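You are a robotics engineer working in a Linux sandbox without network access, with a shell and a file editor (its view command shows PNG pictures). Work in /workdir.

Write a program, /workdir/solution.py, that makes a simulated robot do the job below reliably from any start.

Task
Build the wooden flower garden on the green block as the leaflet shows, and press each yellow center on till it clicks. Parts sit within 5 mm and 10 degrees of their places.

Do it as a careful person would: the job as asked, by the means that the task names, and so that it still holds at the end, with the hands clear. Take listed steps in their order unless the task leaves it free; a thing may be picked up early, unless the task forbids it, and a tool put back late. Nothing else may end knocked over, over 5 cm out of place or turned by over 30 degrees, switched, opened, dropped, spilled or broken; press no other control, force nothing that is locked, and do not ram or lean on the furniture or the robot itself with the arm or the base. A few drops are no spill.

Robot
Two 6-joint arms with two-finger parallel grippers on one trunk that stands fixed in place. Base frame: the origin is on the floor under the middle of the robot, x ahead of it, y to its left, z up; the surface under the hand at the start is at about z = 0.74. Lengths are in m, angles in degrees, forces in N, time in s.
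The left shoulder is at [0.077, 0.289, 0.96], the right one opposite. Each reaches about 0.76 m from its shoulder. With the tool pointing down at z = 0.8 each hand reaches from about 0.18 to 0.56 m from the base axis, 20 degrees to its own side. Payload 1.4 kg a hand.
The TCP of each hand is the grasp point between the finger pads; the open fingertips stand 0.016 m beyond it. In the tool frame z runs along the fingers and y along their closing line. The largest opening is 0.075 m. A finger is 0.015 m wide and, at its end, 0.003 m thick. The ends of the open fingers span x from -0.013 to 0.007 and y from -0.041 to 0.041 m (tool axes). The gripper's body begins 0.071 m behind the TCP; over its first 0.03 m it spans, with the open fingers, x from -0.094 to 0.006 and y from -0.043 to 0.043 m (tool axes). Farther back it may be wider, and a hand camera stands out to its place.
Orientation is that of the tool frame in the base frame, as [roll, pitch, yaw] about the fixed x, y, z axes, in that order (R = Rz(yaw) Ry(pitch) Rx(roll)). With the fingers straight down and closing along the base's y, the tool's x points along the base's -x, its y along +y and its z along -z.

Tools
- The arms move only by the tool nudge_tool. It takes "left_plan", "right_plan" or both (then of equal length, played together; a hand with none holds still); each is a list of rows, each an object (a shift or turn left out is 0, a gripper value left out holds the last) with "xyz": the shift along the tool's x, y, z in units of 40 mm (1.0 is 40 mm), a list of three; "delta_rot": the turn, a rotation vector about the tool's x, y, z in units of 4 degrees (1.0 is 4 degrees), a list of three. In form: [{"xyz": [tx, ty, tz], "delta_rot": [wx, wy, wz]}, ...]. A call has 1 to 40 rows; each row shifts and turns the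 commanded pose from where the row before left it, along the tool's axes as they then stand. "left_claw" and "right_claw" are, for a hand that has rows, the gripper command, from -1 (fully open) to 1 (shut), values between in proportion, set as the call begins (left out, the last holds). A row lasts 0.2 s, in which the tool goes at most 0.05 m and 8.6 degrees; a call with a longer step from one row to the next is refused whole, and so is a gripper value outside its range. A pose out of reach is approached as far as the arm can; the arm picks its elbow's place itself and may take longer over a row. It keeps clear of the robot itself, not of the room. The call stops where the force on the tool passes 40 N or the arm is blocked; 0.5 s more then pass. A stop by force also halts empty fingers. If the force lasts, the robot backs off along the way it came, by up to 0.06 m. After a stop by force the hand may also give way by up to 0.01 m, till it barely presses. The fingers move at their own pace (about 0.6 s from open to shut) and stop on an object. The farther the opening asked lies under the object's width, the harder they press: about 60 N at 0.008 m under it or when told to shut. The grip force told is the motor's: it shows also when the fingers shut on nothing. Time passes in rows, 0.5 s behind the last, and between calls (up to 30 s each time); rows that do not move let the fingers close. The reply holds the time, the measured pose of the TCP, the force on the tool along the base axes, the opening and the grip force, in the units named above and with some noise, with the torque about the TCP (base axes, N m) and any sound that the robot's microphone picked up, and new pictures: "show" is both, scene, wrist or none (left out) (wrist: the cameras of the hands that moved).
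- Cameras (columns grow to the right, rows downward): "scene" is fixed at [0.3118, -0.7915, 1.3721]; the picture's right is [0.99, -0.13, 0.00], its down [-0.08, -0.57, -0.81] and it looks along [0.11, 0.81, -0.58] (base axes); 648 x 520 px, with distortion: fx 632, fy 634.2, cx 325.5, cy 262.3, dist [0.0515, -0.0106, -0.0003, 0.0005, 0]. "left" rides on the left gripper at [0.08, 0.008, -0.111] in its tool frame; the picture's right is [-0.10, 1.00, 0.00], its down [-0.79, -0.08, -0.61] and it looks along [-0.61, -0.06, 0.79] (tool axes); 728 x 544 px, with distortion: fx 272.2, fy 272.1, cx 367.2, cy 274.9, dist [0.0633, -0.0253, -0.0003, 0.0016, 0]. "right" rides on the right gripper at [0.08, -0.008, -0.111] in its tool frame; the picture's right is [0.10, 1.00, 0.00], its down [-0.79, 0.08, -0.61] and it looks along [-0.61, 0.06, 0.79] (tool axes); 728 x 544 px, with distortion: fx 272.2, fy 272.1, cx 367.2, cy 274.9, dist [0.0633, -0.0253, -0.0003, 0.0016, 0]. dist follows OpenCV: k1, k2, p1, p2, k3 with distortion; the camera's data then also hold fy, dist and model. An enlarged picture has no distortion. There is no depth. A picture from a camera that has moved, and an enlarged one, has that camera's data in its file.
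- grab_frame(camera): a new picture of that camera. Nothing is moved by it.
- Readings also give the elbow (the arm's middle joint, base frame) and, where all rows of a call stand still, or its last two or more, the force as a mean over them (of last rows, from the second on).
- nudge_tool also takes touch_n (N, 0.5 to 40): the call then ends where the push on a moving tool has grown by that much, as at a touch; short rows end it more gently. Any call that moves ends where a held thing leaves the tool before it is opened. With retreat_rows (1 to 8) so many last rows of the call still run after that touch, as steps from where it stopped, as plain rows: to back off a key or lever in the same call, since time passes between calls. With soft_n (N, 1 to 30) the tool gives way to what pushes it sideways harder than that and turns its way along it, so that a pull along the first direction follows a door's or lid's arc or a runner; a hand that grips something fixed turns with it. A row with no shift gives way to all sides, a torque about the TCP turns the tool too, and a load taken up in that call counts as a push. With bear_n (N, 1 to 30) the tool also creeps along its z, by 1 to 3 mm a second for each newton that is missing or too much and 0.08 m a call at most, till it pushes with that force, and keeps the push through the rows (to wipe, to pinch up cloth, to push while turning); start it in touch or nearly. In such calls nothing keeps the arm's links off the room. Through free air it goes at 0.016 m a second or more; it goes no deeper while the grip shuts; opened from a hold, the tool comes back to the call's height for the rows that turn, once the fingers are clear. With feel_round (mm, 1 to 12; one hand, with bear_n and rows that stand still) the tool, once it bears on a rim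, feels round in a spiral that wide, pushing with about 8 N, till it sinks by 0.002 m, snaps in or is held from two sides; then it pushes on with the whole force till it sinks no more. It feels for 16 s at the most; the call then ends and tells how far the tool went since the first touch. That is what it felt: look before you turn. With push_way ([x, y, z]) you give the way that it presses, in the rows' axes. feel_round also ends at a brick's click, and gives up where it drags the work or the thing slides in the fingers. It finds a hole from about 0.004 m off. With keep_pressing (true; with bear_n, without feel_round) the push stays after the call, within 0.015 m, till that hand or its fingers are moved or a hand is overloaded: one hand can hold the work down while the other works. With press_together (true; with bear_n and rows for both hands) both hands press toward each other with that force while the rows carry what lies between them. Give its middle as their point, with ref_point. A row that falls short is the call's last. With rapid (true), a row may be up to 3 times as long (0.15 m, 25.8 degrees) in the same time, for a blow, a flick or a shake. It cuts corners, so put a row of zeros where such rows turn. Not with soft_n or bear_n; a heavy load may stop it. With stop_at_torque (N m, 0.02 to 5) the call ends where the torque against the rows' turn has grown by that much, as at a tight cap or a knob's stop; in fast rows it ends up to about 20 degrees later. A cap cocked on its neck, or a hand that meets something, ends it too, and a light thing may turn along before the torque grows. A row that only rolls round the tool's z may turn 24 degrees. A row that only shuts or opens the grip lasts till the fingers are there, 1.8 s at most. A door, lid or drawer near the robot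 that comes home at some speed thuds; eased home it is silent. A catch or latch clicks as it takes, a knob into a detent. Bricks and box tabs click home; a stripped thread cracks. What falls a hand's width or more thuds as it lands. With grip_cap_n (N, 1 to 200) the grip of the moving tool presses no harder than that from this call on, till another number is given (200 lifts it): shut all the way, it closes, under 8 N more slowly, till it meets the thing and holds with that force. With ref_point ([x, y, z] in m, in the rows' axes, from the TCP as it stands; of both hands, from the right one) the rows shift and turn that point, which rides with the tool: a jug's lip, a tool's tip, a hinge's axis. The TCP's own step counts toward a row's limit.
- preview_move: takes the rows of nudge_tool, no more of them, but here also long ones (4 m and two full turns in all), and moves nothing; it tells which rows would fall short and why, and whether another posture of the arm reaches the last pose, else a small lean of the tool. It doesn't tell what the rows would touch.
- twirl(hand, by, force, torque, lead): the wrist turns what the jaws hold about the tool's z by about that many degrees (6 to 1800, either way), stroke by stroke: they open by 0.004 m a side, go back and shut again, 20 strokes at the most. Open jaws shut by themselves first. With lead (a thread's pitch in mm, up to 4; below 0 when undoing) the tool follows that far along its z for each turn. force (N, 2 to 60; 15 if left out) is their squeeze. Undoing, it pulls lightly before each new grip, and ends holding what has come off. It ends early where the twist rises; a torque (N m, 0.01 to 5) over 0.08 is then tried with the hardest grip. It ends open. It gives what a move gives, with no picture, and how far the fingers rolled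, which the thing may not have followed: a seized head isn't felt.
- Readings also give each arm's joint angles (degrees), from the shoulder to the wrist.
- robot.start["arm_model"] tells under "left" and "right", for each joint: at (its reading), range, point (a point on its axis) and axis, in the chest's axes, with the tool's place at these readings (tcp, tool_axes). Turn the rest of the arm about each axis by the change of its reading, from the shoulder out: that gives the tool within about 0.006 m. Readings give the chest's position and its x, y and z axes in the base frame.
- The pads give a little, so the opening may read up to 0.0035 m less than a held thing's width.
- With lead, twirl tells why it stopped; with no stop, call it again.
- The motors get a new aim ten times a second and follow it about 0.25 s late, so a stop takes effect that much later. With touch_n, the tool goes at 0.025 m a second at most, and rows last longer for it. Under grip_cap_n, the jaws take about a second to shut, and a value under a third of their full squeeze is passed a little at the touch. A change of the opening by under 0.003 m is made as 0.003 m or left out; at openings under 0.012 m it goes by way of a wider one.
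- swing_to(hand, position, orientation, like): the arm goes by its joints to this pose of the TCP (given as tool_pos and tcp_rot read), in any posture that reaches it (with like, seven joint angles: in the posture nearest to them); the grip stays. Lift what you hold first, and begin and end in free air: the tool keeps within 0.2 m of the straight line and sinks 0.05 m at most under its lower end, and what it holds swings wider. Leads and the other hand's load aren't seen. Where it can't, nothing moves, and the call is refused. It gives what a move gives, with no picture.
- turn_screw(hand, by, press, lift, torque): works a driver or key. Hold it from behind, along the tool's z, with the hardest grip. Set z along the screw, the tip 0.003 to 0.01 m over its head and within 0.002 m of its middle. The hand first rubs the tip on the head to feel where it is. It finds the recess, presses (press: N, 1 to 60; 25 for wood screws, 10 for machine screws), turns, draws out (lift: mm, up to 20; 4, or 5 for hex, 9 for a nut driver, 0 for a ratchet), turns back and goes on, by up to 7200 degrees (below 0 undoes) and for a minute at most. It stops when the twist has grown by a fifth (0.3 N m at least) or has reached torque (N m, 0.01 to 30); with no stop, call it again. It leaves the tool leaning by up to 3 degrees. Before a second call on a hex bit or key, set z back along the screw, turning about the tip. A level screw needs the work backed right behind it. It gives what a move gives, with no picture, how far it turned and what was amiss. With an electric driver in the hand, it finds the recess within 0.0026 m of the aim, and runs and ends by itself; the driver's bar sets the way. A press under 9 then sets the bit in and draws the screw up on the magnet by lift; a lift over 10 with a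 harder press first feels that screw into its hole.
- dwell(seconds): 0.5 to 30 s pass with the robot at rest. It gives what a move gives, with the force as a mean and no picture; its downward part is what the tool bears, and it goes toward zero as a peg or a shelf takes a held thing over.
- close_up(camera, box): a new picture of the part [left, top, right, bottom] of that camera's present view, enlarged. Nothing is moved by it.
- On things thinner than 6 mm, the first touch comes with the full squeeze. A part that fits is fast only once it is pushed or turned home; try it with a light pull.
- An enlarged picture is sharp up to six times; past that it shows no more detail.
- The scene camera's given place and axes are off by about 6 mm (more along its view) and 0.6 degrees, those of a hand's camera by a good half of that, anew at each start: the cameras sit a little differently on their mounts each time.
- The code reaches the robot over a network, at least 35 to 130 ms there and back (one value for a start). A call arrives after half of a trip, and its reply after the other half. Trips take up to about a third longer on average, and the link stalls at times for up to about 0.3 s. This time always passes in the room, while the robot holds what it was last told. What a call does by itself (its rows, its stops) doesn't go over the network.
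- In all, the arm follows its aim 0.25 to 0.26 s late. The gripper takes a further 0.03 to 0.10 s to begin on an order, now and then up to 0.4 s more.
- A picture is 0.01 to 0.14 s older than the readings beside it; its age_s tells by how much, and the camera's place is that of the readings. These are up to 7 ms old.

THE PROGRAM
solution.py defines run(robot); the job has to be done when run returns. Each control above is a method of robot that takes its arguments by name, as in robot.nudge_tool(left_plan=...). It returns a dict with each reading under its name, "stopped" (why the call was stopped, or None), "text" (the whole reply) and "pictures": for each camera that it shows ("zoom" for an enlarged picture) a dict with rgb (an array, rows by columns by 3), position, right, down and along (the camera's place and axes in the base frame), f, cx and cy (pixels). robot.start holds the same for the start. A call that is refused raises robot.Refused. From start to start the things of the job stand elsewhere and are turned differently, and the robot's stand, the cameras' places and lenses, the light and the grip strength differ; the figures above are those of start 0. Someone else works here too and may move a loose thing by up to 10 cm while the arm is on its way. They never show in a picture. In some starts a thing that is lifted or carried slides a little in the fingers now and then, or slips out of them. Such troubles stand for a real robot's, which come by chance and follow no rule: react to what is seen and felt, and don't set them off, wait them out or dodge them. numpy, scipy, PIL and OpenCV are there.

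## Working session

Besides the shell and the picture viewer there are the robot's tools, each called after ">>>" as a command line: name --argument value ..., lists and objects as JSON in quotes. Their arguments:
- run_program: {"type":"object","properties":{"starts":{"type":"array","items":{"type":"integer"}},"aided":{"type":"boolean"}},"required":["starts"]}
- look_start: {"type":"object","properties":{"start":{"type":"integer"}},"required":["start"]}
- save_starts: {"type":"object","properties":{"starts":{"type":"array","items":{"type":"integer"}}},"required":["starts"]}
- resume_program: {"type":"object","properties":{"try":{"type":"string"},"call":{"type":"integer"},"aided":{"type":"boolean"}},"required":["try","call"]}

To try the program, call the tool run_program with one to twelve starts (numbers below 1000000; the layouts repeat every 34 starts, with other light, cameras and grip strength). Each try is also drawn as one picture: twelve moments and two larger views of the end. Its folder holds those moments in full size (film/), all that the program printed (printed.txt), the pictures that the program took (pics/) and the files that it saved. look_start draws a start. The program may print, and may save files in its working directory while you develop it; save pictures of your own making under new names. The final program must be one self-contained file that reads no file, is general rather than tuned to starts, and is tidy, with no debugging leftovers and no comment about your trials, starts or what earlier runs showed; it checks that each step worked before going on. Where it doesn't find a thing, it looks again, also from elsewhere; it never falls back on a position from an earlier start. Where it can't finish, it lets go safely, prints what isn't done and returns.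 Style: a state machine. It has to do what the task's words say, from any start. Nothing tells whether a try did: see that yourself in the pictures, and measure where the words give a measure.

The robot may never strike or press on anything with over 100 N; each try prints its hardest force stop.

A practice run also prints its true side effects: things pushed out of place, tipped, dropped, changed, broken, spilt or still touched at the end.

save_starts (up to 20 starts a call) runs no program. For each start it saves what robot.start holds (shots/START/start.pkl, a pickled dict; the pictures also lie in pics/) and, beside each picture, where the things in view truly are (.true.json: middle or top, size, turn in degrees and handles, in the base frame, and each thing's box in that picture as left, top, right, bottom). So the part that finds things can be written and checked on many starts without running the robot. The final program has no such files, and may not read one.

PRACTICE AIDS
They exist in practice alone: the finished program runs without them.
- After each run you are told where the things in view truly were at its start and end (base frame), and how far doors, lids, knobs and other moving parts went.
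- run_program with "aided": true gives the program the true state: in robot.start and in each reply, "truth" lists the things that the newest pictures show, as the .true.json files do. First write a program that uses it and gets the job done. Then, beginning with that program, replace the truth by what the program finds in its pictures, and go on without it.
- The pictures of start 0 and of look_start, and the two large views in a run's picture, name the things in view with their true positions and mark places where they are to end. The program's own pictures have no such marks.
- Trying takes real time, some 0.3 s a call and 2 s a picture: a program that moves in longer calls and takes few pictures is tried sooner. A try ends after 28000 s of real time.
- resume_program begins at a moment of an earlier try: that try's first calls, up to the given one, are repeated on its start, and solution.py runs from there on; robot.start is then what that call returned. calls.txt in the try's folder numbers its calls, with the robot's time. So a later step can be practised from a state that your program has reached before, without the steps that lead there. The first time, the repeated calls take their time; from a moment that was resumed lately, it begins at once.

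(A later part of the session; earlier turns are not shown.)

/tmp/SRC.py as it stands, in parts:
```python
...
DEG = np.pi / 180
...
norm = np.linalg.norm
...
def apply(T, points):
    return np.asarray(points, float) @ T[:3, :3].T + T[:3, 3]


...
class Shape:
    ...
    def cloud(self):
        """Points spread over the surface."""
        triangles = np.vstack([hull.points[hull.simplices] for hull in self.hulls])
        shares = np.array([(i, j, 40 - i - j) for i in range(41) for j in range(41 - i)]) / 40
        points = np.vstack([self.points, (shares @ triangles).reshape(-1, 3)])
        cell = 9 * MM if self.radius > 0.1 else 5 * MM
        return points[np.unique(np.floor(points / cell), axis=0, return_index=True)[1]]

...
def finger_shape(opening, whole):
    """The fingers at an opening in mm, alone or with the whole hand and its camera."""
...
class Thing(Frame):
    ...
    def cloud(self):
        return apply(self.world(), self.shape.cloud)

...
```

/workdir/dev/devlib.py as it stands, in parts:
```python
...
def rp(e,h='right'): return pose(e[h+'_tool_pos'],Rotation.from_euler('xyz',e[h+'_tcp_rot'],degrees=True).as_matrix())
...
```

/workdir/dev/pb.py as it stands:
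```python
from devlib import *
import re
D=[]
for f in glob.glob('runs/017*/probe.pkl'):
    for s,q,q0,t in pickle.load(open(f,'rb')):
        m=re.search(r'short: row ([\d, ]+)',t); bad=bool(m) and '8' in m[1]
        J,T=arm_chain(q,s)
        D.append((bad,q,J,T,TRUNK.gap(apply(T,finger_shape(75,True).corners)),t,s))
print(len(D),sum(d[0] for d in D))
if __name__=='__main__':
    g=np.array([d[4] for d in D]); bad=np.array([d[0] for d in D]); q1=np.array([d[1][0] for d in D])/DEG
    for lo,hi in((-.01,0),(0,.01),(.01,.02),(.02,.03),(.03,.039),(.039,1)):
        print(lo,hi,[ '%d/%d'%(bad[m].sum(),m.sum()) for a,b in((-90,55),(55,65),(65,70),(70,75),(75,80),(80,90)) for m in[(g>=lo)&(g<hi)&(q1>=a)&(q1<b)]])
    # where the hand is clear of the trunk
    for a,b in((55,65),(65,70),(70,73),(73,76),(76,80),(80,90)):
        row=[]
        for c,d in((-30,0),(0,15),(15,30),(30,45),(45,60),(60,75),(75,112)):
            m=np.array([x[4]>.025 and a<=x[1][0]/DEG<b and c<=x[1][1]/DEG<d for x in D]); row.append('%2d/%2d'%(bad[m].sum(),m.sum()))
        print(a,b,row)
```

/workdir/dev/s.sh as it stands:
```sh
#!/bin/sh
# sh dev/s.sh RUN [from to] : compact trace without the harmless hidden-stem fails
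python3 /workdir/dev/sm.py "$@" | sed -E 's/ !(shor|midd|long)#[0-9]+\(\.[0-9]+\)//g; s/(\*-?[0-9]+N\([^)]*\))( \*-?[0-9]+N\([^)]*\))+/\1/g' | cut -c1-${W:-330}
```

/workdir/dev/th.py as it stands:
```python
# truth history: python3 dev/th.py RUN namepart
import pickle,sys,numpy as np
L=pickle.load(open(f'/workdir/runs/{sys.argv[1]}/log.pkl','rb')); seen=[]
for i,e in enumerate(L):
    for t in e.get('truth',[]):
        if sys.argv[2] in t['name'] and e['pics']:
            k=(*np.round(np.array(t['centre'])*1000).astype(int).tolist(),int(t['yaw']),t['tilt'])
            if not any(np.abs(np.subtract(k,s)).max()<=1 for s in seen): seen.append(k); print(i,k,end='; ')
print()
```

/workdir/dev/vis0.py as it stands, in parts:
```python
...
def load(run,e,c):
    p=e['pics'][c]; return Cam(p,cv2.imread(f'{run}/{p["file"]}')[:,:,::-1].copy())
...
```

```bash
cd /workdir; for s in 3 4 8 11; do echo "=== $s"; sh dev/s.sh 019_start$s | tail -14; cat runs/019_start$s/printed.txt | head -8; done
```

```text
=== 3
@31 toadstool R 0 x0 c1.5: S@38 (1.2,-0.3 t0)>0 {1/-0} <SEARCH @55>
@58 long stem R 15 x-3 c0.4: S@67 (0.3,-1.7 t0)>0 {2/-0}
@88 middling stem R 8 x-1 c0.8: S@95 (0.1,-1.5 t0)>-0 {1/0}
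@110 short stem R 8 x-1 c0.6: S@117 (0.4,1.2 t0)>-0 {0/-0}
@130 leaf L 15 x-20 c2.3: S@138 (-0.4,0.6 t0)>-1 {0/0 -0/-1}
@174 leaf R 8 x-18 c2.1: S@182 !leaf#183(.47) (-0.1,0.5 t0)>62X S@192 (-0.3,-1.1 t3)>63X S@210 (-0.8,0.4 t0)>61X S@224 S@226 !leaf#227(.62)X S@235 !leaf#236(.63) S@237 (-0.2,-0.5 t0)>63X S@245 S@247 S@249 (0.1,0.7 t0)>62X <PUT_AWAY @264> <SET_DOWN @265>
@268 leaf R 15 c2.2: S@275 (1.1,-0.6 t0)>40X S@314 (-0.3,0.3 t0)>58X S@324 (1.5,0.4 t3)>-2 {0/0 -0/-1}
@343 leaf R 15 x14 c2.8: S@350 (1.0,-1.2 t0)>-0 {0/0 -0/0}
@380 pink blossom R 8 c2.3: <RECOVER @383 the hand ran into something>
@385 pink blossom R 0 x0 c5.2: <RECOVER @390 the hand ran into something>
@392 pink blossom R 22 c5.9: <RECOVER @396 the hand ran into something>
@398 pink blossom L -16 x0 c6.3: S@407 (-1.9,-1.0 t0)>0 {0/1 0/-0 -0/1}
@428 red blossom R 15 c1.6: S@436 (0.1,0.6 t0)>0 {0/0 2/-1 -0/0}
@451 purple blossom L 29 c1.7: S@461 (0.0,0.0 t0)>18X S@469 (0.1,0.6 t0)>18X S@477 (-0.8,0.1 t0)>10X S@492 (-1.2,0.0 t0)>0 {2/0 -1/-1 -0/0} <SEARCH @509> <SEARCH @511> <SEARCH @512> <FINISH @513 t868>
not done: center None
not done: center None
not done: center None
=== 4
@211 pink blossom R 22 c1.2: S@224 (-0.0,-0.3 t1)>18X S@232 (-0.5,-0.5 t0)>0 {0/0 -0/-1 0/0}
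@247 red blossom R 8 c1.3: S@254 (-0.1,0.8 t0)>0 {0/0 2/-2 -0/0}
@267 purple blossom R 15 c0.9: S@280 (-0.4,0.9 t0)>0 {0/0 0/-0 0/0}
@293 center L 22 x-4 c6.3: S@305 (-0.7,1.0 t0)>3 *19N(-1,-2) {0/0 -1/0 0/0 0/1}
@330 center R 8 x-1 c7.9: S@338 (0.1,-0.9 t0)>2 *19N(-1,3) {0/0 0/-0 -0/1 0/2}
@361 center R -16 x3 c10.3: <RECOVER @362 the hand ran into something>
@364 center R -16 x3 c12.1: <RECOVER @366 the hand ran into something>
@368 center R -16 x3 c12.4: <RECOVER @370 the hand ran into something>
@372 center L 41 x-7 c13.4: <RECOVER @375 the hand ran into something>
@377 center R -16 x3 c10.7: <RECOVER @380 the hand ran into something>
@382 center R 15 x-3 c9.7: <RECOVER @384 the hand ran into something>
@386 center L 29 x-5 c10.1: <RECOVER @389 the hand ran into something>
@391 center R 8 x-1 c12.3: <RECOVER @394 the hand ran into something>
@396 center L 41 x-7 c13.3: <RECOVER @399 the hand ran into something> <FINISH @401 t726>
not done: center None
=== 8
@10 fence R 15 x15 c2.3: S@18 (-1.2,1.3 t0)>1 {0/0}
@41 toadstool R 15 x-3 c1.3: S@48 (-0.2,-0.7 t0)>0 {0/-0}
@63 long stem R 15 x-3 c0.5: S@70 (0.5,0.5 t0)>18X S@91 (1.3,0.6 t0)>0 {0/1}
@113 middling stem R 15 x-3 c0.3: S@120 (1.0,-1.9 t0)>17X S@147 (1.2,0.9 t0)>-0 {1/-2}
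@164 short stem R 8 x-1 c0.3: S@175 (0.1,1.1 t0)>-0 {0/0}
@192 leaf L 22 c2.1: S@200 (1.4,0.5 t0)>0 {1/0 -0/-0}
@230 leaf R 41 x10 c6.4: S@238 (0.0,-0.3 t0)>0 {0/-0 0/-0}
@260 leaf R 41 x-24 c6.6: S@267 (-0.4,0.2 t1)>1 {3/-0 0/-1}
@312 pink blossom L 29 c1.5: S@320 (-0.2,0.9 t0)>0 {1/0 1/-1 0/0}
@337 red blossom R 15 c2.7: S@345 (1.2,0.4 t0)>0 {0/0 2/-1 0/1}
@362 purple blossom L 35 c3.0: S@376 (-0.4,1.5 t2)>17X S@392 (0.1,1.7 t0)>0 {0/0 6/-1 0/0}
@405 center R 15 x-3 c5.4: S@413 !lawn#417(.00) (1.5,0.8 t0)>2 *18N(3,-3) !leaf#435(.00) {? ? -0/0 1/2} I@435 {0/-0 -0/-1 0/0 0/1}
@437 center R 35 x-6 c7.5: S@444 (0.6,0.5 t0)>3 *16N(-0,-1) {0/-0 1/-0 0/1 1/1}
@466 center L 29 x-5 c8.1: S@474 <PUT_AWAY @475> <FINISH @475 t798>
not done: center None
=== 11
@242 pink blossom L 29 c2.0: S@250 (-0.6,0.1 t0)>1 {0/0 -0/-0 -0/0}
@265 red blossom R 8 c2.5: S@275 (0.1,-0.8 t0)>0 {0/0 1/-1 -0/0}
@288 purple blossom L 29 c1.7: S@300 (-0.6,1.2 t3)>1 {3/0 -0/-1 0/0}
@313 center R 15 x-3 c5.8: S@325 !lawn#325(.00) !lawn#329(.00)X S@332 !lawn#332(.00) !lawn#336(.00)X S@339 !lawn#339(.00) !lawn#343(.00)X S@346 !lawn#346(.00) !lawn#350(.00)X S@353 !lawn#353(.00) !lawn#357(.00)X S@360 !lawn#364(.00)X S@367 !lawn#367(.00) !lawn#371(.00)X S@374 !lawn#374(.00) !lawn#378(.00)X S@381 !lawn#381(.00) !
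@398 center R 8 x-1 c6.0: S@409 (1.7,-0.2 t0)>2 *15N(-0,-1) {0/0 -1/-0 -0/0 0/2}
@430 center R 22 x-4 c7.3: <RECOVER @431 the hand ran into something>
@433 center R 8 x-1 c9.0: <RECOVER @435 the hand ran into something>
@437 center R 35 x-6 c10.4: <RECOVER @442 the hand ran into something>
@444 center R -8 x1 c10.8: <RECOVER @448 the hand ran into something>
@450 center L -8 x1 c11.1 RELAY: <RECOVER @453 the hand ran into something>
@455 center R 22 x-4 c11.1: <RECOVER @458 the hand ran into something>
@460 center R 41 x-7 c11.9: <RECOVER @462 the hand ran into something>
@464 center R 41 x-7 c11.9: <RECOVER @469 the hand ran into something>
@471 center L 41 x-7 c12.1: <RECOVER @477 the hand ran into something> <FINISH @479 t862>
not done: center None
not done: center None
```

```bash
cd /workdir; for s in 3 4 11; do echo "=== $s"; grep STOP runs/019_start$s/trace.txt | cut -c1-330; done; cat dev/exp_base.py | head -40
```

```text
=== 3
    @383 t650 off [226.4 139.0 803.6] F [0.1 -1.0 0.2] op 72.5 sq 0 STOP 
    @390 t658 off [226.1 140.3 793.4] F [-0.4 -2.4 0.1] op 72.5 sq 0 STOP 
    @396 t664 off [225.2 140.6 804.5] F [1.1 1.8 -0.3] op 72.5 sq 0 STOP 
=== 4
    @362 t647 off [200.0 -10.5 842.8] F [0.8 1.4 0.7] op 36.6 sq 0 STOP stopped in row 17 (right hand): the arm was blocked (arm near the robot's body); the commanded pose is now the measured one
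    @366 t652 off [199.9 -12.6 871.3] F [0.1 -0.3 1.2] op 36.6 sq 0 STOP 
    @370 t657 off [198.2 -13.2 870.7] F [0.5 1.9 0.2] op 36.6 sq 0 STOP 
    @375 t670 off [211.4 -5.2 803.7] F [0.9 -0.2 0.6] op 37.2 sq 0 STOP 
    @380 t683 off [202.6 -76.2 841.5] F [0.1 -0.2 0.2] op 36.6 sq 0 STOP 
    @384 t688 off [200.4 -79.5 841.4] F [0.4 3.0 -0.4] op 36.6 sq 0 STOP 
    @389 t700 off [229.6 -62.1 815.8] F [-0.3 -0.3 0.3] op 37.2 sq 0 STOP 
    @394 t713 off [202.2 -78.7 854.5] F [0.0 -0.7 0.6] op 36.6 sq 0 STOP 
    @399 t725 off [233.5 -58.9 812.5] F [0.0 0.3 0.5] op 37.2 sq 0 STOP 
=== 11
    @431 t760 off [235.6 98.6 811.7] F [-0.8 0.0 0.0] op 37.3 sq 0 STOP stopped in row 8 (right hand): the arm was blocked (arm near the robot's body); the commanded pose is now the measured one
    @435 t766 off [218.5 118.9 810.3] F [-0.9 -4.0 -0.4] op 37.3 sq 0 STOP 
    @442 t778 off [219.1 117.5 779.0] F [0.4 -0.9 0.8] op 37.3 sq 0 STOP 
    @448 t793 off [217.9 119.5 806.5] F [0.1 -2.3 -0.3] op 37.3 sq 0 STOP 
    @453 t811 off [222.0 121.1 807.2] F [0.2 0.0 0.9] op 37.4 sq 0 STOP 
    @458 t824 off [216.5 117.3 812.1] F [-0.3 -1.0 0.8] op 37.3 sq 0 STOP 
    @462 t830 off [214.8 115.5 805.9] F [0.7 1.8 0.1] op 37.3 sq 0 STOP 
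    @469 t842 off [221.2 115.5 773.6] F [0.2 -0.7 1.1] op 37.3 sq 0 STOP 
    @477 t860 off [216.1 126.2 773.6] F [1.9 1.0 0.0] op 37.4 sq 0 STOP 
import pickle, time, os, cv2
SIDES={'right':1,'left':-1}
class Exp:
    def __init__(s,robot):
        s.robot=robot; s.log=[]; s.r=robot.start
        s.cmd={h:read_pose(robot.start,h) for h in SIDES}
    def rows(s,h,T,n=None,v=0.04,w=7.0):
        C=s.cmd[h]; d=T[:3,3]-C[:3,3]; rv=Rot.from_matrix(C[:3,:3].T@T[:3,:3]).as_rotvec()
        if n is None: n=max(1,int(np.ceil(max(np.linalg.norm(d)/v,np.degrees(np.linalg.norm(rv))/w))))
        out=[]; R=C[:3,:3]
        for i in range(n):
            out.append({'xyz':(R.T@d/n/0.04).tolist(),'delta_rot':(np.degrees(rv)/n/4).tolist()})
            R=R@Rot.from_rotvec(rv/n).as_matrix()
        return out
    def go(s,h,T,tag='',n=None,v=0.04,still=0,claw=None,**k):
        rows=s.rows(h,T,n,v)+[{}]*still
        if claw is not None: k[h+'_claw']=claw
        r=s.robot.nudge_tool(**{h+'_plan':rows},**k); s.cmd[h]=T.copy()
        return s.rec(r,tag,h,k)
    def rec(s,r,tag,h,k=None):
        if 'time' in r: s.r=r
        e={a:b for a,b in r.items() if a!='pictures'}
        e['pics']={c:dict(p) for c,p in r.get('pictures',{}).items()}
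        for c,p in e['pics'].items():
            p['file']=f'i{len(s.log):03d}_{c}.png'; cv2.imwrite(p['file'],p.pop('rgb')[:,:,::-1])
        e.update(tag=tag,hand=h,cmd=s.cmd[h].copy(),kw=k,wall=time.time()); s.log.append(e)
        pickle.dump(s.log,open('log.pkl','wb'))
        return r
    def zoom(s,h,box,tag='',cam=None):
        return s.rec(s.robot.close_up(camera=cam or h,box=[int(b) for b in box]),tag,h)
    def frame(s,h,tag='',cam=None):
        return s.rec(s.robot.grab_frame(camera=cam or h),tag,h)
```

```bash
cd /workdir; for s in 3 4 8 11; do echo "=== $s"; python3 dev/th.py 019_start$s center; python3 dev/th.py 019_start$s lawn; done; ls runs/019_start3 | head -30 | tr '\n' ' '
```

```text
=== 3
0 (348, 121, 748, 106, 0); 0 (456, -34, 748, -92, 0); 0 (435, -199, 748, -65, 0); 
0 (312, -93, 753, -98, 0); 
=== 4
0 (189, -4, 748, -30, 0); 0 (228, -117, 748, 141, 0); 0 (525, 73, 748, 74, 0); 305 (363, -61, 870, 60, 0); 311 (349, -61, 862, 61, 0); 329 (348, -62, 851, 61, 0); 338 (363, -198, 902, 142, 0); 342 (347, -211, 892, 142, 1); 360 (348, -212, 881, 145, 0); 375 (192, -51, 748, -32, 0); 377 (193, -76, 748, -30, 0); 
0 (320, -136, 753, -90, 0); 
=== 8
0 (316, 68, 748, -123, 0); 0 (355, 233, 748, 34, 0); 0 (559, 182, 748, -174, 0); 413 (449, -21, 875, -97, 1); 417 (434, -37, 860, -98, 0); 434 (433, -35, 851, -98, 0); 444 (415, -183, 901, -39, 1); 450 (415, -185, 892, -39, 2); 465 (413, -184, 881, -39, 0); 474 (407, -121, 938, 128, 0); 
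0 (395, -106, 753, -97, 0); 
=== 11
0 (455, -90, 748, 156, 0); 0 (211, 119, 748, -166, 0); 0 (198, -215, 748, 26, 0); 325 (340, -14, 872, 161, 1); 329 (328, -44, 862, 161, 0); 336 (326, -44, 860, 161, 0); 339 (340, -12, 874, 161, 0); 346 (340, -14, 874, 161, 1); 388 (342, -15, 874, 161, 1); 395 (278, 64, 770, 129, 1); 399 (276, 61, 748, 130, 0); 409 (312, -36, 874, 140, 1); 413 (327, -45, 861, 139, 1); 429 (326, -44, 851, 140, 0); 
0 (303, -120, 753, -87, 0); 
calls.txt ck010.pkl ck031.pkl ck055.pkl ck058.pkl ck088.pkl ck110.pkl ck130.pkl ck174.pkl ck268.pkl ck343.pkl ck380.pkl ck385.pkl ck392.pkl ck398.pkl ck428.pkl ck451.pkl ck509.pkl ck511.pkl ck512.pkl ck513.pkl film film.png i000_left.png i000_right.png i000_scene.png i002_right.png i003_right.png i004_right.png i005_right.png 
```

```bash
cd /workdir; cat > dev/tx.py <<'E'
# python3 dev/tx.py RUN N... : reply text without plain readings
import pickle,sys
L=pickle.load(open(f'/workdir/runs/{sys.argv[1]}/log.pkl','rb'))
for n in sys.argv[2:]:
    e=L[int(n)]; t=e['text'] if 'text' in e else e['r']['text']
    print(n,' | '.join(l for l in t.split('\n') if ('joint' in l or 'tool_pos' in l or 'tcp_rot' in l or 'reach' in l or 'stopped' in l or 'heard' in l)  )[:900])
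E
python3 - <<'E'
import pickle
L=pickle.load(open('/workdir/runs/019_start3/log.pkl','rb'))
print(L[383].keys())
E
python3 dev/tx.py 019_start3 383 390 396; python3 dev/tx.py 019_start4 366 375 384 389;  python3 dev/tx.py 019_start11 435 442 477; cat dev/xlib.py | head -30; cat dev/pb3.py
```

```text
dict_keys(['stopped', 'text', 'time', 'left_tool_pos', 'left_tcp_rot', 'left_ft_force', 'left_moment', 'left_opening', 'left_finger_force', 'left_joint angles', 'left_elbow', 'right_tool_pos', 'right_tcp_rot', 'right_ft_force', 'right_moment', 'right_opening', 'right_finger_force', 'right_joint angles', 'right_elbow', 'right hand out of reach, approached as far as the arm can', "right joints allow a turn about the tool's z of", 'chest position', 'chest axes', 'truth', 'pics', 'call', 'kw', 'tag', 'extra'])
383 left_tool_pos: [0.2554, 0.3794, 1.0408] | left_tcp_rot: [179.8, 15.5, -179.4] | left_joint angles: [-22.1, -15.8, 0.0, 103.3, 78.0, 84.6, -20.8] | right_tool_pos: [0.2275, 0.1389, 0.8092] | right_tcp_rot: [-179.9, 8.2, -100.7] | right_joint angles: [69.5, 54.2, 0.0, 63.6, 54.1, 88.7, -9.6] | right hand out of reach, approached as far as the arm can: row 1 (row 1: the arm would meet the robot's body; short by 0.005 m and 1.0 degrees) | right joints allow a turn about the tool's z of: [130.0, -10.0]
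390 left_tool_pos: [0.2553, 0.3793, 1.0408] | left_tcp_rot: [179.8, 15.4, -179.4] | left_joint angles: [-22.1, -15.8, 0.0, 103.3, 78.0, 84.6, -20.8] | right_tool_pos: [0.2272, 0.1404, 0.8003] | right_tcp_rot: [179.4, 0.1, -101.1] | right_joint angles: [69.8, 67.2, 0.0, 41.5, 71.3, 89.4, -9.0] | right hand out of reach, approached as far as the arm can: row 3 (row 3: the arm would meet the robot's body; short by 0.005 m and 0.0 degrees) | right joints allow a turn about the tool's z of: [130.0, 0.0]
396 left_tool_pos: [0.2553, 0.3794, 1.0408] | left_tcp_rot: [179.8, 15.4, -179.4] | left_joint angles: [-22.1, -15.8, 0.0, 103.3, 78.0, 84.6, -20.8] | right_tool_pos: [0.2289, 0.1407, 0.8097] | right_tcp_rot: [-179.2, 22.2, -101.1] | right_joint angles: [68.9, 41.4, 0.0, 88.0, 28.6, 87.0, -9.3] | right hand out of reach, approached as far as the arm can: row 1 (row 1: the arm would meet the robot's body; short by 0.012 m and 1.0 degrees) | right joints allow a turn about the tool's z of: [130.0, 0.0]
366 left_tool_pos: [0.2576, 0.3801, 1.0409] | left_tcp_rot: [179.6, 15.8, -179.8] | left_joint angles: [-22.1, -15.7, 0.0, 103.2, 77.6, 84.5, -21.1] | right_tool_pos: [0.188, -0.0124, 0.8767] | right_tcp_rot: [178.0, -16.3, -106.6] | right_joint angles: [66.9, 38.2, 0.0, 82.4, 75.9, 89.9, -6.3] | right hand out of reach, approached as far as the arm can: row 2 (row 2: the arm would meet the robot's body; short by 0.005 m and 4.0 degrees) | right joints allow a turn about the tool's z of: [0.0, -10.0]
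375 left_tool_pos: [0.1946, -0.0047, 0.8056] | left_tcp_rot: [180.0, 39.0, 20.2] | left_joint angles: [54.4, 31.4, 0.0, 108.9, 51.7, 52.6, -109.5] | left hand out of reach, approached as far as the arm can: row 24 (row 24: the arm would meet the robot's body; short by 0.004 m and 1.0 degrees) | right_tool_pos: [0.2586, -0.3793, 1.0399] | right_tcp_rot: [-179.8, 15.5, -180.0] | right_joint angles: [-21.8, -15.2, 0.0, 103.1, 77.6, 84.5, -21.0] | left joints allow a turn about the tool's z of: [0.0, -240.0]
384 left_tool_pos: [0.2601, 0.3801, 1.0416] | left_tcp_rot: [179.9, 15.3, 179.9] | left_joint angles: [-21.9, -14.6, 0.0, 102.3, 78.0, 84.4, -21.3] | right_tool_pos: [0.1887, -0.0787, 0.845] | right_tcp_rot: [175.4, -7.3, -100.4] | right_joint angles: [61.5, 21.3, 0.0, 113.3, 53.9, 87.9, -18.0] | right hand out of reach, approached as far as the arm can: row 3 (row 3: the arm would meet the robot's body; short by 0.007 m and 3.0 degrees) | right joints allow a turn about the tool's z of: [140.0, -10.0]
389 left_tool_pos: [0.2123, -0.0669, 0.8237] | left_tcp_rot: [179.9, 30.7, 97.3] | left_joint angles: [65.4, 21.1, 0.0, 120.0, 9.4, 81.4, -15.0] | left hand out of reach, approached as far as the arm can: row 18 (row 18: the arm would meet the robot's body; short by 0.033 m and 4.0 degrees) | right_tool_pos: [0.2592, -0.3816, 1.0407] | right_tcp_rot: [-179.6, 15.5, 179.5] | right_joint angles: [-22.1, -15.0, 0.0, 102.8, 77.6, 84.7, -20.9] | left joints allow a turn about the tool's z of: [0.0, -140.0]
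435 left_tool_pos: [0.2581, 0.379, 1.0404] | left_tcp_rot: [179.8, 15.7, -180.0] | left_joint angles: [-21.9, -15.5, 0.0, 103.3, 77.5, 84.4, -21.2] | right_tool_pos: [0.2093, 0.1231, 0.8183] | right_tcp_rot: [-177.6, 10.3, -94.4] | right_joint angles: [71.9, 45.5, 0.0, 77.3, 46.6, 89.9, -13.5] | right hand out of reach, approached as far as the arm can: row 3 (row 3: the arm would meet the robot's body; short by 0.005 m and 1.0 degrees) | right joints allow a turn about the tool's z of: [130.0, 0.0]
442 left_tool_pos: [0.2581, 0.3789, 1.0404] | left_tcp_rot: [179.8, 15.7, 179.9] | left_joint angles: [-21.8, -15.5, 0.0, 103.3, 77.5, 84.4, -21.2] | right_tool_pos: [0.2123, 0.1168, 0.7833] | right_tcp_rot: [178.4, 32.2, -19.1] | right_joint angles: [63.4, 52.4, 0.0, 74.8, 59.4, 58.3, -99.8] | right hand out of reach, approached as far as the arm can: row 5 (row 5: the arm would meet the robot's body; short by 0.006 m and 0.0 degrees) | right joints allow a turn about the tool's z of: [220.0, 0.0]
477 left_tool_pos: [0.2109, 0.1227, 0.7759] | left_tcp_rot: [179.9, 43.3, 57.8] | left_joint angles: [29.0, 15.6, 0.0, 145.8, 21.5, 46.8, -94.3] | left hand out of reach, approached as far as the arm can: row 5 (row 5: the arm would meet the robot's body; short by 0.005 m and 0.0 degrees) | right_tool_pos: [0.2593, -0.3784, 1.0412] | right_tcp_rot: [-179.7, 15.2, -179.7] | right_joint angles: [-21.4, -14.9, 0.0, 102.6, 78.0, 84.8, -20.9] | left joints allow a turn about the tool's z of: [0.0, -220.0]
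import sys,pickle,time,os
LOG=[]
class Spy:
    """dev wrapper: logs all calls (pictures as files)"""
    def __init__(s,robot): s.r=robot; s.start=robot.start; s.Refused=robot.Refused; s.tag=''; s.note('start',{},robot.start)
    def note(s,name,k,r):
        e={a:b for a,b in r.items() if a!='pictures'}
        e['pics']={c:dict(p) for c,p in r.get('pictures',{}).items()}
        for c,p in e['pics'].items():
            p['file']=f'i{len(LOG):03d}_{c}.png'; cv2.imwrite(p['file'],p.pop('rgb')[:,:,::-1],[16,1])
        e.update(call=name,kw=k,tag=s.tag,extra={}); LOG.append(e)
    def dump(s): pickle.dump(LOG,open('log.pkl','wb'))
    def __getattr__(s,name):
        def f(**k):
            r=getattr(s.r,name)(**k); s.note(name,k,r); return r
        return f
def truth(reply):
    T={}
    for t in reply.get('truth',[]): T.setdefault(t['name'],[]).append(t)
    return T
np.set_printoptions(precision=2,suppress=True,linewidth=170,sign=' ',floatmode='fixed')
def vec(T): x=pose_twist(T); return np.r_[x[:3]/MM,x[3:]/DEG]
def sig(c): s=np.sqrt(np.abs(np.diag(c))); return np.r_[s[:3]/MM,s[3:]/DEG]
from pb import *
sh=finger_shape(75,True)
P=np.array([apply(d[3],sh.cloud) for d in D])*1000; bad=np.array([d[0] for d in D])
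F=P[~bad].reshape(-1,3)
ys=np.arange(-400,401,50); print('z\\y ',' '.join('%4d'%y for y in ys))
for z in range(1000,720,-20):
    print('%4d'%z,' '.join('%4.0f'%(F[m,0].min()) if m.any() else '   .' for y in ys for m in [(np.abs(F[:,1]-y)<25)&(np.abs(F[:,2]-z)<10)]))
# which hand part is the most inside, for bad ones
import collections
c=collections.Counter(); 
for d,p in zip(D,P):
    g=np.maximum(p[:,0]-135,p[:,2]-870); k=g.argmin(); h=sh.cloud[k]*1000
    part='cam' if h[0]>60 else 'plate' if h[0]<-60 and h[2]>-102 else 'body' if h[2]<-100 else 'finger'
    if g[k]<35: c[part,int(g[k]//8*8),d[0]]+=1
for part in('cam','plate','body','finger'): print(part,[(g,'%d/%d'%(c[part,g,True],c[part,g,True]+c[part,g,False])) for g in range(-16,33,8)])
```

```bash
cd /workdir; cat dev/pb.py dev/pb2.py; cat dev/e8.py; cat dev/devlib.py; cat dev/pl1.py; cat dev/mk.sh
```

```text
from devlib import *
import re
D=[]
for f in glob.glob('runs/017*/probe.pkl'):
    for s,q,q0,t in pickle.load(open(f,'rb')):
        m=re.search(r'short: row ([\d, ]+)',t); bad=bool(m) and '8' in m[1]
        J,T=arm_chain(q,s)
        D.append((bad,q,J,T,TRUNK.gap(apply(T,finger_shape(75,True).corners)),t,s))
print(len(D),sum(d[0] for d in D))
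if __name__=='__main__':
    g=np.array([d[4] for d in D]); bad=np.array([d[0] for d in D]); q1=np.array([d[1][0] for d in D])/DEG
    for lo,hi in((-.01,0),(0,.01),(.01,.02),(.02,.03),(.03,.039),(.039,1)):
        print(lo,hi,[ '%d/%d'%(bad[m].sum(),m.sum()) for a,b in((-90,55),(55,65),(65,70),(70,75),(75,80),(80,90)) for m in[(g>=lo)&(g<hi)&(q1>=a)&(q1<b)]])
    # where the hand is clear of the trunk
    for a,b in((55,65),(65,70),(70,73),(73,76),(76,80),(80,90)):
        row=[]
        for c,d in((-30,0),(0,15),(15,30),(30,45),(45,60),(60,75),(75,112)):
            m=np.array([x[4]>.025 and a<=x[1][0]/DEG<b and c<=x[1][1]/DEG<d for x in D]); row.append('%2d/%2d'%(bad[m].sum(),m.sum()))
        print(a,b,row)
from pb import *
sh=finger_shape(75,True)
P=np.array([apply(d[3],sh.cloud) for d in D])*1000; bad=np.array([d[0] for d in D])
Pc=np.array([apply(d[3],sh.corners) for d in D])*1000
def gaps(p,P):
    xf,zt,xc,yw,zc=p
    x,y,z=P[...,0],np.abs(P[...,1]),P[...,2]
    g1=np.maximum(x-xf,z-zt); g2=np.maximum(np.maximum(x-xc,np.abs(y-300)-yw),z-zc)
    return np.minimum(g1,g2).min(1)
best=[]
for xf in range(135,175,5):
  for zt in range(870,920,10):
    for xc in (100,120,140,160):
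      for yw in (50,70,90):
        g=gaps((xf,zt,xc,yw,1000),Pc)
        best.append((((g>0)&bad).sum()*4+((g<=0)&~bad).sum(),((g>0)&bad).sum(),((g<=0)&~bad).sum(),xf,zt,xc,yw))
for b in sorted(best)[:6]: print(b)
for b in sorted(x for x in best if x[1]<=1)[:4]: print(b)
T=pose([0.2716,-0.1982,0.8681],Rotation.from_euler('xyz',[-177.2,38.9,-175.6],degrees=True).as_matrix())
print(TRUNK.gap(apply(T,sh.corners)), gaps(sorted(best)[0][3:]+(1000,),apply(T,sh.corners)[None]*1000))
g=gaps(sorted(best)[0][3:]+(1000,),Pc)
for d,x,p in zip(D,g,Pc):
    if d[0] and x>0: print('%.0f'%x,d[1]/DEG,p[p[:,0].argmin()],d[3][:3,3])
def run(robot):
    B=Belief(); A={h:Arm(robot,B,h) for h in('right','left')}
    rng=np.random.default_rng(int(robot.start['left_tool_pos'][0]*1e5)); out=[]
    for h,o in(('left','right'),):
        A[o].follow([inverse(pose([.26,-.38*A[o].side,1.04],tool_turn(0,15*DEG)),A[o].side)],.04,True)
        a=A[h]; a.follow([inverse(pose([.36,-.15*a.side,.98],tool_turn(0.3*a.side,15*DEG)),a.side)],.04,True)
        k=0
        while k<600:
            p=np.array([rng.uniform(.15,.45),a.side*rng.uniform(-.4,.35),rng.uniform(.755,1.05)])
            d=p-shoulder(a.side); T=pose(p,tool_turn(np.arctan2(d[1],d[0])+rng.uniform(-130,130)*DEG,rng.uniform(-55,60)*DEG)); q=inverse(T,a.side)
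            if q is None or (q<JOINT_LOW).any() or (q>JOINT_HIGH).any(): continue
            g=TRUNK.gap(apply(T,finger_shape(40,True).corners))
            if g<-.01 or (q[0]<55*DEG and g>.035 and rng.random()<.9): continue
            k+=1; rows=[]; at=a.aim; q0=inverse(at,a.side)
            for s in np.linspace(0,1,9)[1:]:
                n=forward(q0+(q-q0)*s,a.side); st=pose_twist(inv(at)@n); at=n
                rows.append({'xyz':(st[:3]/.04).tolist(),'delta_rot':(st[3:]/(4*DEG)).tolist()})
            r=robot.preview_move(**{h+'_plan':rows}); out.append((a.side,q,q0,r['text']))
    pickle.dump(out,open('probe.pkl','wb'))
import sys,pickle,json,glob,os,time; sys.path.insert(0,'/workdir/dev')
_src=''.join(open(f).read() for f in sorted(glob.glob('/workdir/src/*.py')))
open('/tmp/SRC.py','w').write(_src)
exec(compile(_src,'/tmp/SRC.py','exec'),globals())
from tile import tile
from scipy.optimize import least_squares
np.set_printoptions(precision=2,suppress=True,linewidth=170,sign=' ',floatmode='fixed')
def pic(run,e,c=None):
    p=dict(e['pics'][c] if c else next(iter(e['pics'].values()))); p['rgb']=cv2.imread(f'{run}/{p["file"]}')[:,:,::-1]; return Picture(p)
def vec(T): x=pose_twist(T); return np.r_[x[:3]/MM,x[3:]/DEG]
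def sig(c): s=np.sqrt(np.diag(c)); return np.r_[s[:3]/MM,s[3:]/DEG]
def rp(e,h='right'): return pose(e[h+'_tool_pos'],Rotation.from_euler('xyz',e[h+'_tcp_rot'],degrees=True).as_matrix())
def draw(P,items=(),fits=(),scale=1,crop=None):
    im=np.uint8(P.rgb[:,:,::-1]).copy()
    if scale!=1: im=cv2.resize(im,None,fx=scale,fy=scale,interpolation=cv2.INTER_CUBIC)
    S=lambda p:tuple(np.int32(np.round(((np.asarray(p)+.5)*scale-.5)*16)).tolist())
    for sh,T in items:
        for p in Outline(P,sh,T).pixels: cv2.circle(im,S(p),6,(255,255,0),-1,16,4)
    for f in fits:
        if f.expected<6: continue
        o=f.outline
        for p,n,d in zip(o.pixels,o.normals,f.offsets):
            if np.isfinite(d): cv2.line(im,S(p),S(p+n*d*5),(0,0,255) if abs(d)>3*f.grain else (255,255,0),1,16,4)
            else: cv2.circle(im,S(p),14,(255,0,255),-1,16,4)
    if crop is not None: l,t,r,b=[max(0,int(v*scale)) for v in crop]; im=im[t:b,l:r]
    return im
from devlib import *
from lay import things
class R: pass
NAMES=['lawn','holder','long stem','middling stem','short stem','fence','pink blossom','purple blossom','red blossom','toadstool','leaf','leaf','leaf','center','center','center']
TN={'fence':'picket fence','lawn':'lawn block','holder':'stem block','toadstool':'wooden toadstool','leaf':'leaf pair','center':'flower center'}
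def world(s):
    r=R(); r.start=pickle.load(open(f'shots/{s}/start.pkl','rb'))
    B=Belief(); H=[Hand(r,B,h) for h in('right','left')]; TH=[]; TR=things(s)
    for h in H: h.arrive(inverse(pose([.24,-.38*h.side,1.06],tool_turn(0,10*DEG)),h.side)); h.told=forward(h.q,h.side)
    for n in NAMES:
        t=Thing(B,n); c=[x for x in TR if x['name']==TN.get(n,n)]; TH.append(t)
        if not c:
            if n=='holder':
                f=[x for x in TR if x['name']=='picket fence']; l=[x for x in TR if x['name']=='short stem']
                if not f or not l: continue
                W=min((pose([*f[0]['centre'][:2],.764],rot_z(f[0]['yaw']*DEG+a))@at_mm(0,22) for a in(0,np.pi)),key=lambda W:norm(apply(W,[-.025,.022,0])[:2]-l[0]['centre'][:2]))
                t.put(None,W,spread(1,1)); t.eyes=[0]
            continue
        x=c[0]; TR.remove(x); t.put(None,pose([*x['centre'][:2],x['foot_top_z'][n in('lawn','holder')]],rot_z(x['yaw']*DEG)),spread(1,1)); t.eyes=[0]
    if TH[5].found and TH[1].found: TH[5].put(TH[1],at_mm(0,-22,-18),spread(1,1))
    return B,H,TH
if __name__=='__main__':
  for s in map(int,sys.argv[1:]):
    t0=time.time(); B,H,TH=world(s); out=[]
    ST=leaflet(TH)
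    for p in TH[6:]:
        if p.found and p.name!='toadstool' and TH[1].found:
            h=plan_ahead(ST,p,H,TH)
            if h: out.append('[%s%s:%.0f]'%(p.name[:2],h.hand.name[0].upper(),h.cost)); p.put(None,h.spot,spread(1,1))
    for st in ST:
        for k in range(3):
            c=[t for t in TH if t.name==st.name and t.found and not t.placed]
            if not c or not st.base.found: out.append('?'); break
            h=min((plan(st,p,H,TH) for p in c),key=COST)
            (h.cost>5.5 or h.spot is not None) and out.append('%s%s%d:%.0f%s'%(st.name[:2],h.hand.name[0].upper(),round(h.grip.lean/DEG),h.cost,'>'*(h.spot is not None)))
            if h.spot is not None: h.part.put(None,h.spot,spread(1,1))
            else: h.part.put(st.base,st.seat,spread(1,1)); h.part.placed=True; break
    print(s,'%.0fs'%(time.time()-t0),' '.join(out),flush=True)
#!/bin/sh
cd /workdir; cat src/*.py dev/xlib.py "$@" > solution.py
```

```bash
cd /workdir; cat > dev/pb4.py <<'E'
from pb import *
sh=finger_shape(75,True)
C=sh.points*1000
def part(h): return 'cam' if h[0]>60 else 'plate' if h[2]>-102 and h[2]<-55.5 and h[2]!=-62 else 'body' if h[2]<-100 else 'tip' if h[2]>-20 else 'finger'
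names=np.array([part(h) for h in C])
def dist(p,xf=135,zt=870):
    d=np.stack([p[...,0]-xf,p[...,2]-zt],-1); return np.where(d.max(-1)>0,norm(np.maximum(d,0),axis=-1),d.max(-1))
cl=sh.cloud*1000; nm=np.array([part(h) for h in cl])
P=np.array([apply(d[3],sh.cloud) for d in D])*1000; bad=np.array([d[0] for d in D])
G=dist(P)
col=np.maximum(np.maximum(P[...,0]-135,np.abs(np.abs(P[...,1])-300)-70),P[...,2]-995).min(1)
ok=col>25
import collections
c=collections.Counter()
for g,b,o in zip(G,bad,ok):
    if not o: continue
    k=g.argmin()
    if g[k]<60: c[nm[k],int(g[k]//5*5),b]+=1
for p in('cam','plate','body','finger','tip'): print(p,' '.join('%d:%d/%d'%(g,c[p,g,True],c[p,g,True]+c[p,g,False]) for g in range(-5,60,5)))
print('bad far',[(np.round(d[1]/DEG).tolist(),round(g.min()),round(cc)) for d,g,cc in zip(D,G,col) if d[0] and g.min()>33])
print('col', ' '.join('%d:%d/%d'%(a,bad[m].sum(),m.sum()) for a in range(-10,40,5) for m in [(col>=a)&(col<a+5)&(G.min(1)>33)]))
for run,ns in (('019_start3',(383,390,396)),('019_start4',(362,366,370,375,380,384,389,394,399)),('019_start11',(431,435,442,448,453,458,462,469,477))):
    L=pickle.load(open(f'runs/{run}/log.pkl','rb'))
    for n in ns:
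        e=L[n]; h='right' if 'right_plan' in e['kw'] else 'left'; s=finger_shape(round(e[h+'_opening']*1000),True)
        g=dist(apply(rp(e,h),s.cloud)*1000); k=g.argmin(); print(run[4:],n,'%.0f'%g[k],part(s.cloud[k]*1000),(s.cloud[k]*1000).round(),end=' | ')
    print()
E
cd /workdir; export OMP_NUM_THREADS=1; python3 dev/pb4.py
```

```text
1200 211
cam -5:2/4 0:1/9 5:2/14 10:1/9 15:0/6 20:0/7 25:0/11 30:0/7 35:0/12 40:0/10 45:0/13 50:0/5 55:0/8
plate -5:1/1 0:3/3 5:1/2 10:2/3 15:6/6 20:3/3 25:0/2 30:0/1 35:0/6 40:0/2 45:0/3 50:0/2 55:0/4
body -5:1/2 0:1/2 5:0/1 10:0/0 15:0/1 20:0/0 25:0/0 30:0/1 35:0/1 40:0/1 45:0/0 50:0/0 55:0/0
finger -5:10/10 0:6/7 5:3/5 10:6/6 15:2/6 20:1/5 25:1/10 30:0/4 35:0/6 40:0/9 45:0/3 50:0/5 55:0/4
tip -5:2/4 0:8/8 5:4/6 10:2/8 15:4/11 20:2/11 25:1/10 30:0/6 35:0/13 40:0/10 45:0/8 50:0/10 55:0/8
bad far [([46.0, -13.0, 132.0, 82.0, 102.0, -29.0], 62, -20)]
col -10:0/4 -5:0/8 0:0/12 5:0/28 10:0/15 15:0/15 20:0/26 25:0/26 30:0/11 35:0/15
start3 383 30 finger [  7.00  61.00 -62.00] | start3 390 32 finger [  7.00  61.00 -54.00] | start3 396 27 plate [  8.00  61.00 -72.00] | 
start4 362 26 finger [  7.00  31.00 -28.00] | start4 366 32 tip [  6.00  19.00  16.00] | start4 370 29 tip [  6.00  19.00  16.00] | start4 375 25 finger [-71.00 -36.00 -43.00] | start4 380 27 finger [  7.00  31.00 -28.00] | start4 384 25 finger [  7.00  31.00 -28.00] | start4 389 29 finger [  7.00 -43.00 -62.00] | start4 394 29 finger [  7.00  31.00 -28.00] | start4 399 31 plate [  8.00 -44.00 -72.00] | 
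start11 431 44 finger [  7.00  43.00 -62.00] | start11 435 28 finger [  7.00  43.00 -54.00] | start11 442 21 finger [-90.00  43.00 -54.00] | start11 448 27 finger [  7.00  43.00 -54.00] | start11 453 42 finger [  7.00 -43.00 -54.00] | start11 458 28 finger [-34.00  43.00 -54.00] | start11 462 27 plate [  8.00  44.00 -72.00] | start11 469 23 finger [-90.00  43.00 -54.00] | start11 477 25 finger [-90.00 -43.00 -54.00] | 
```

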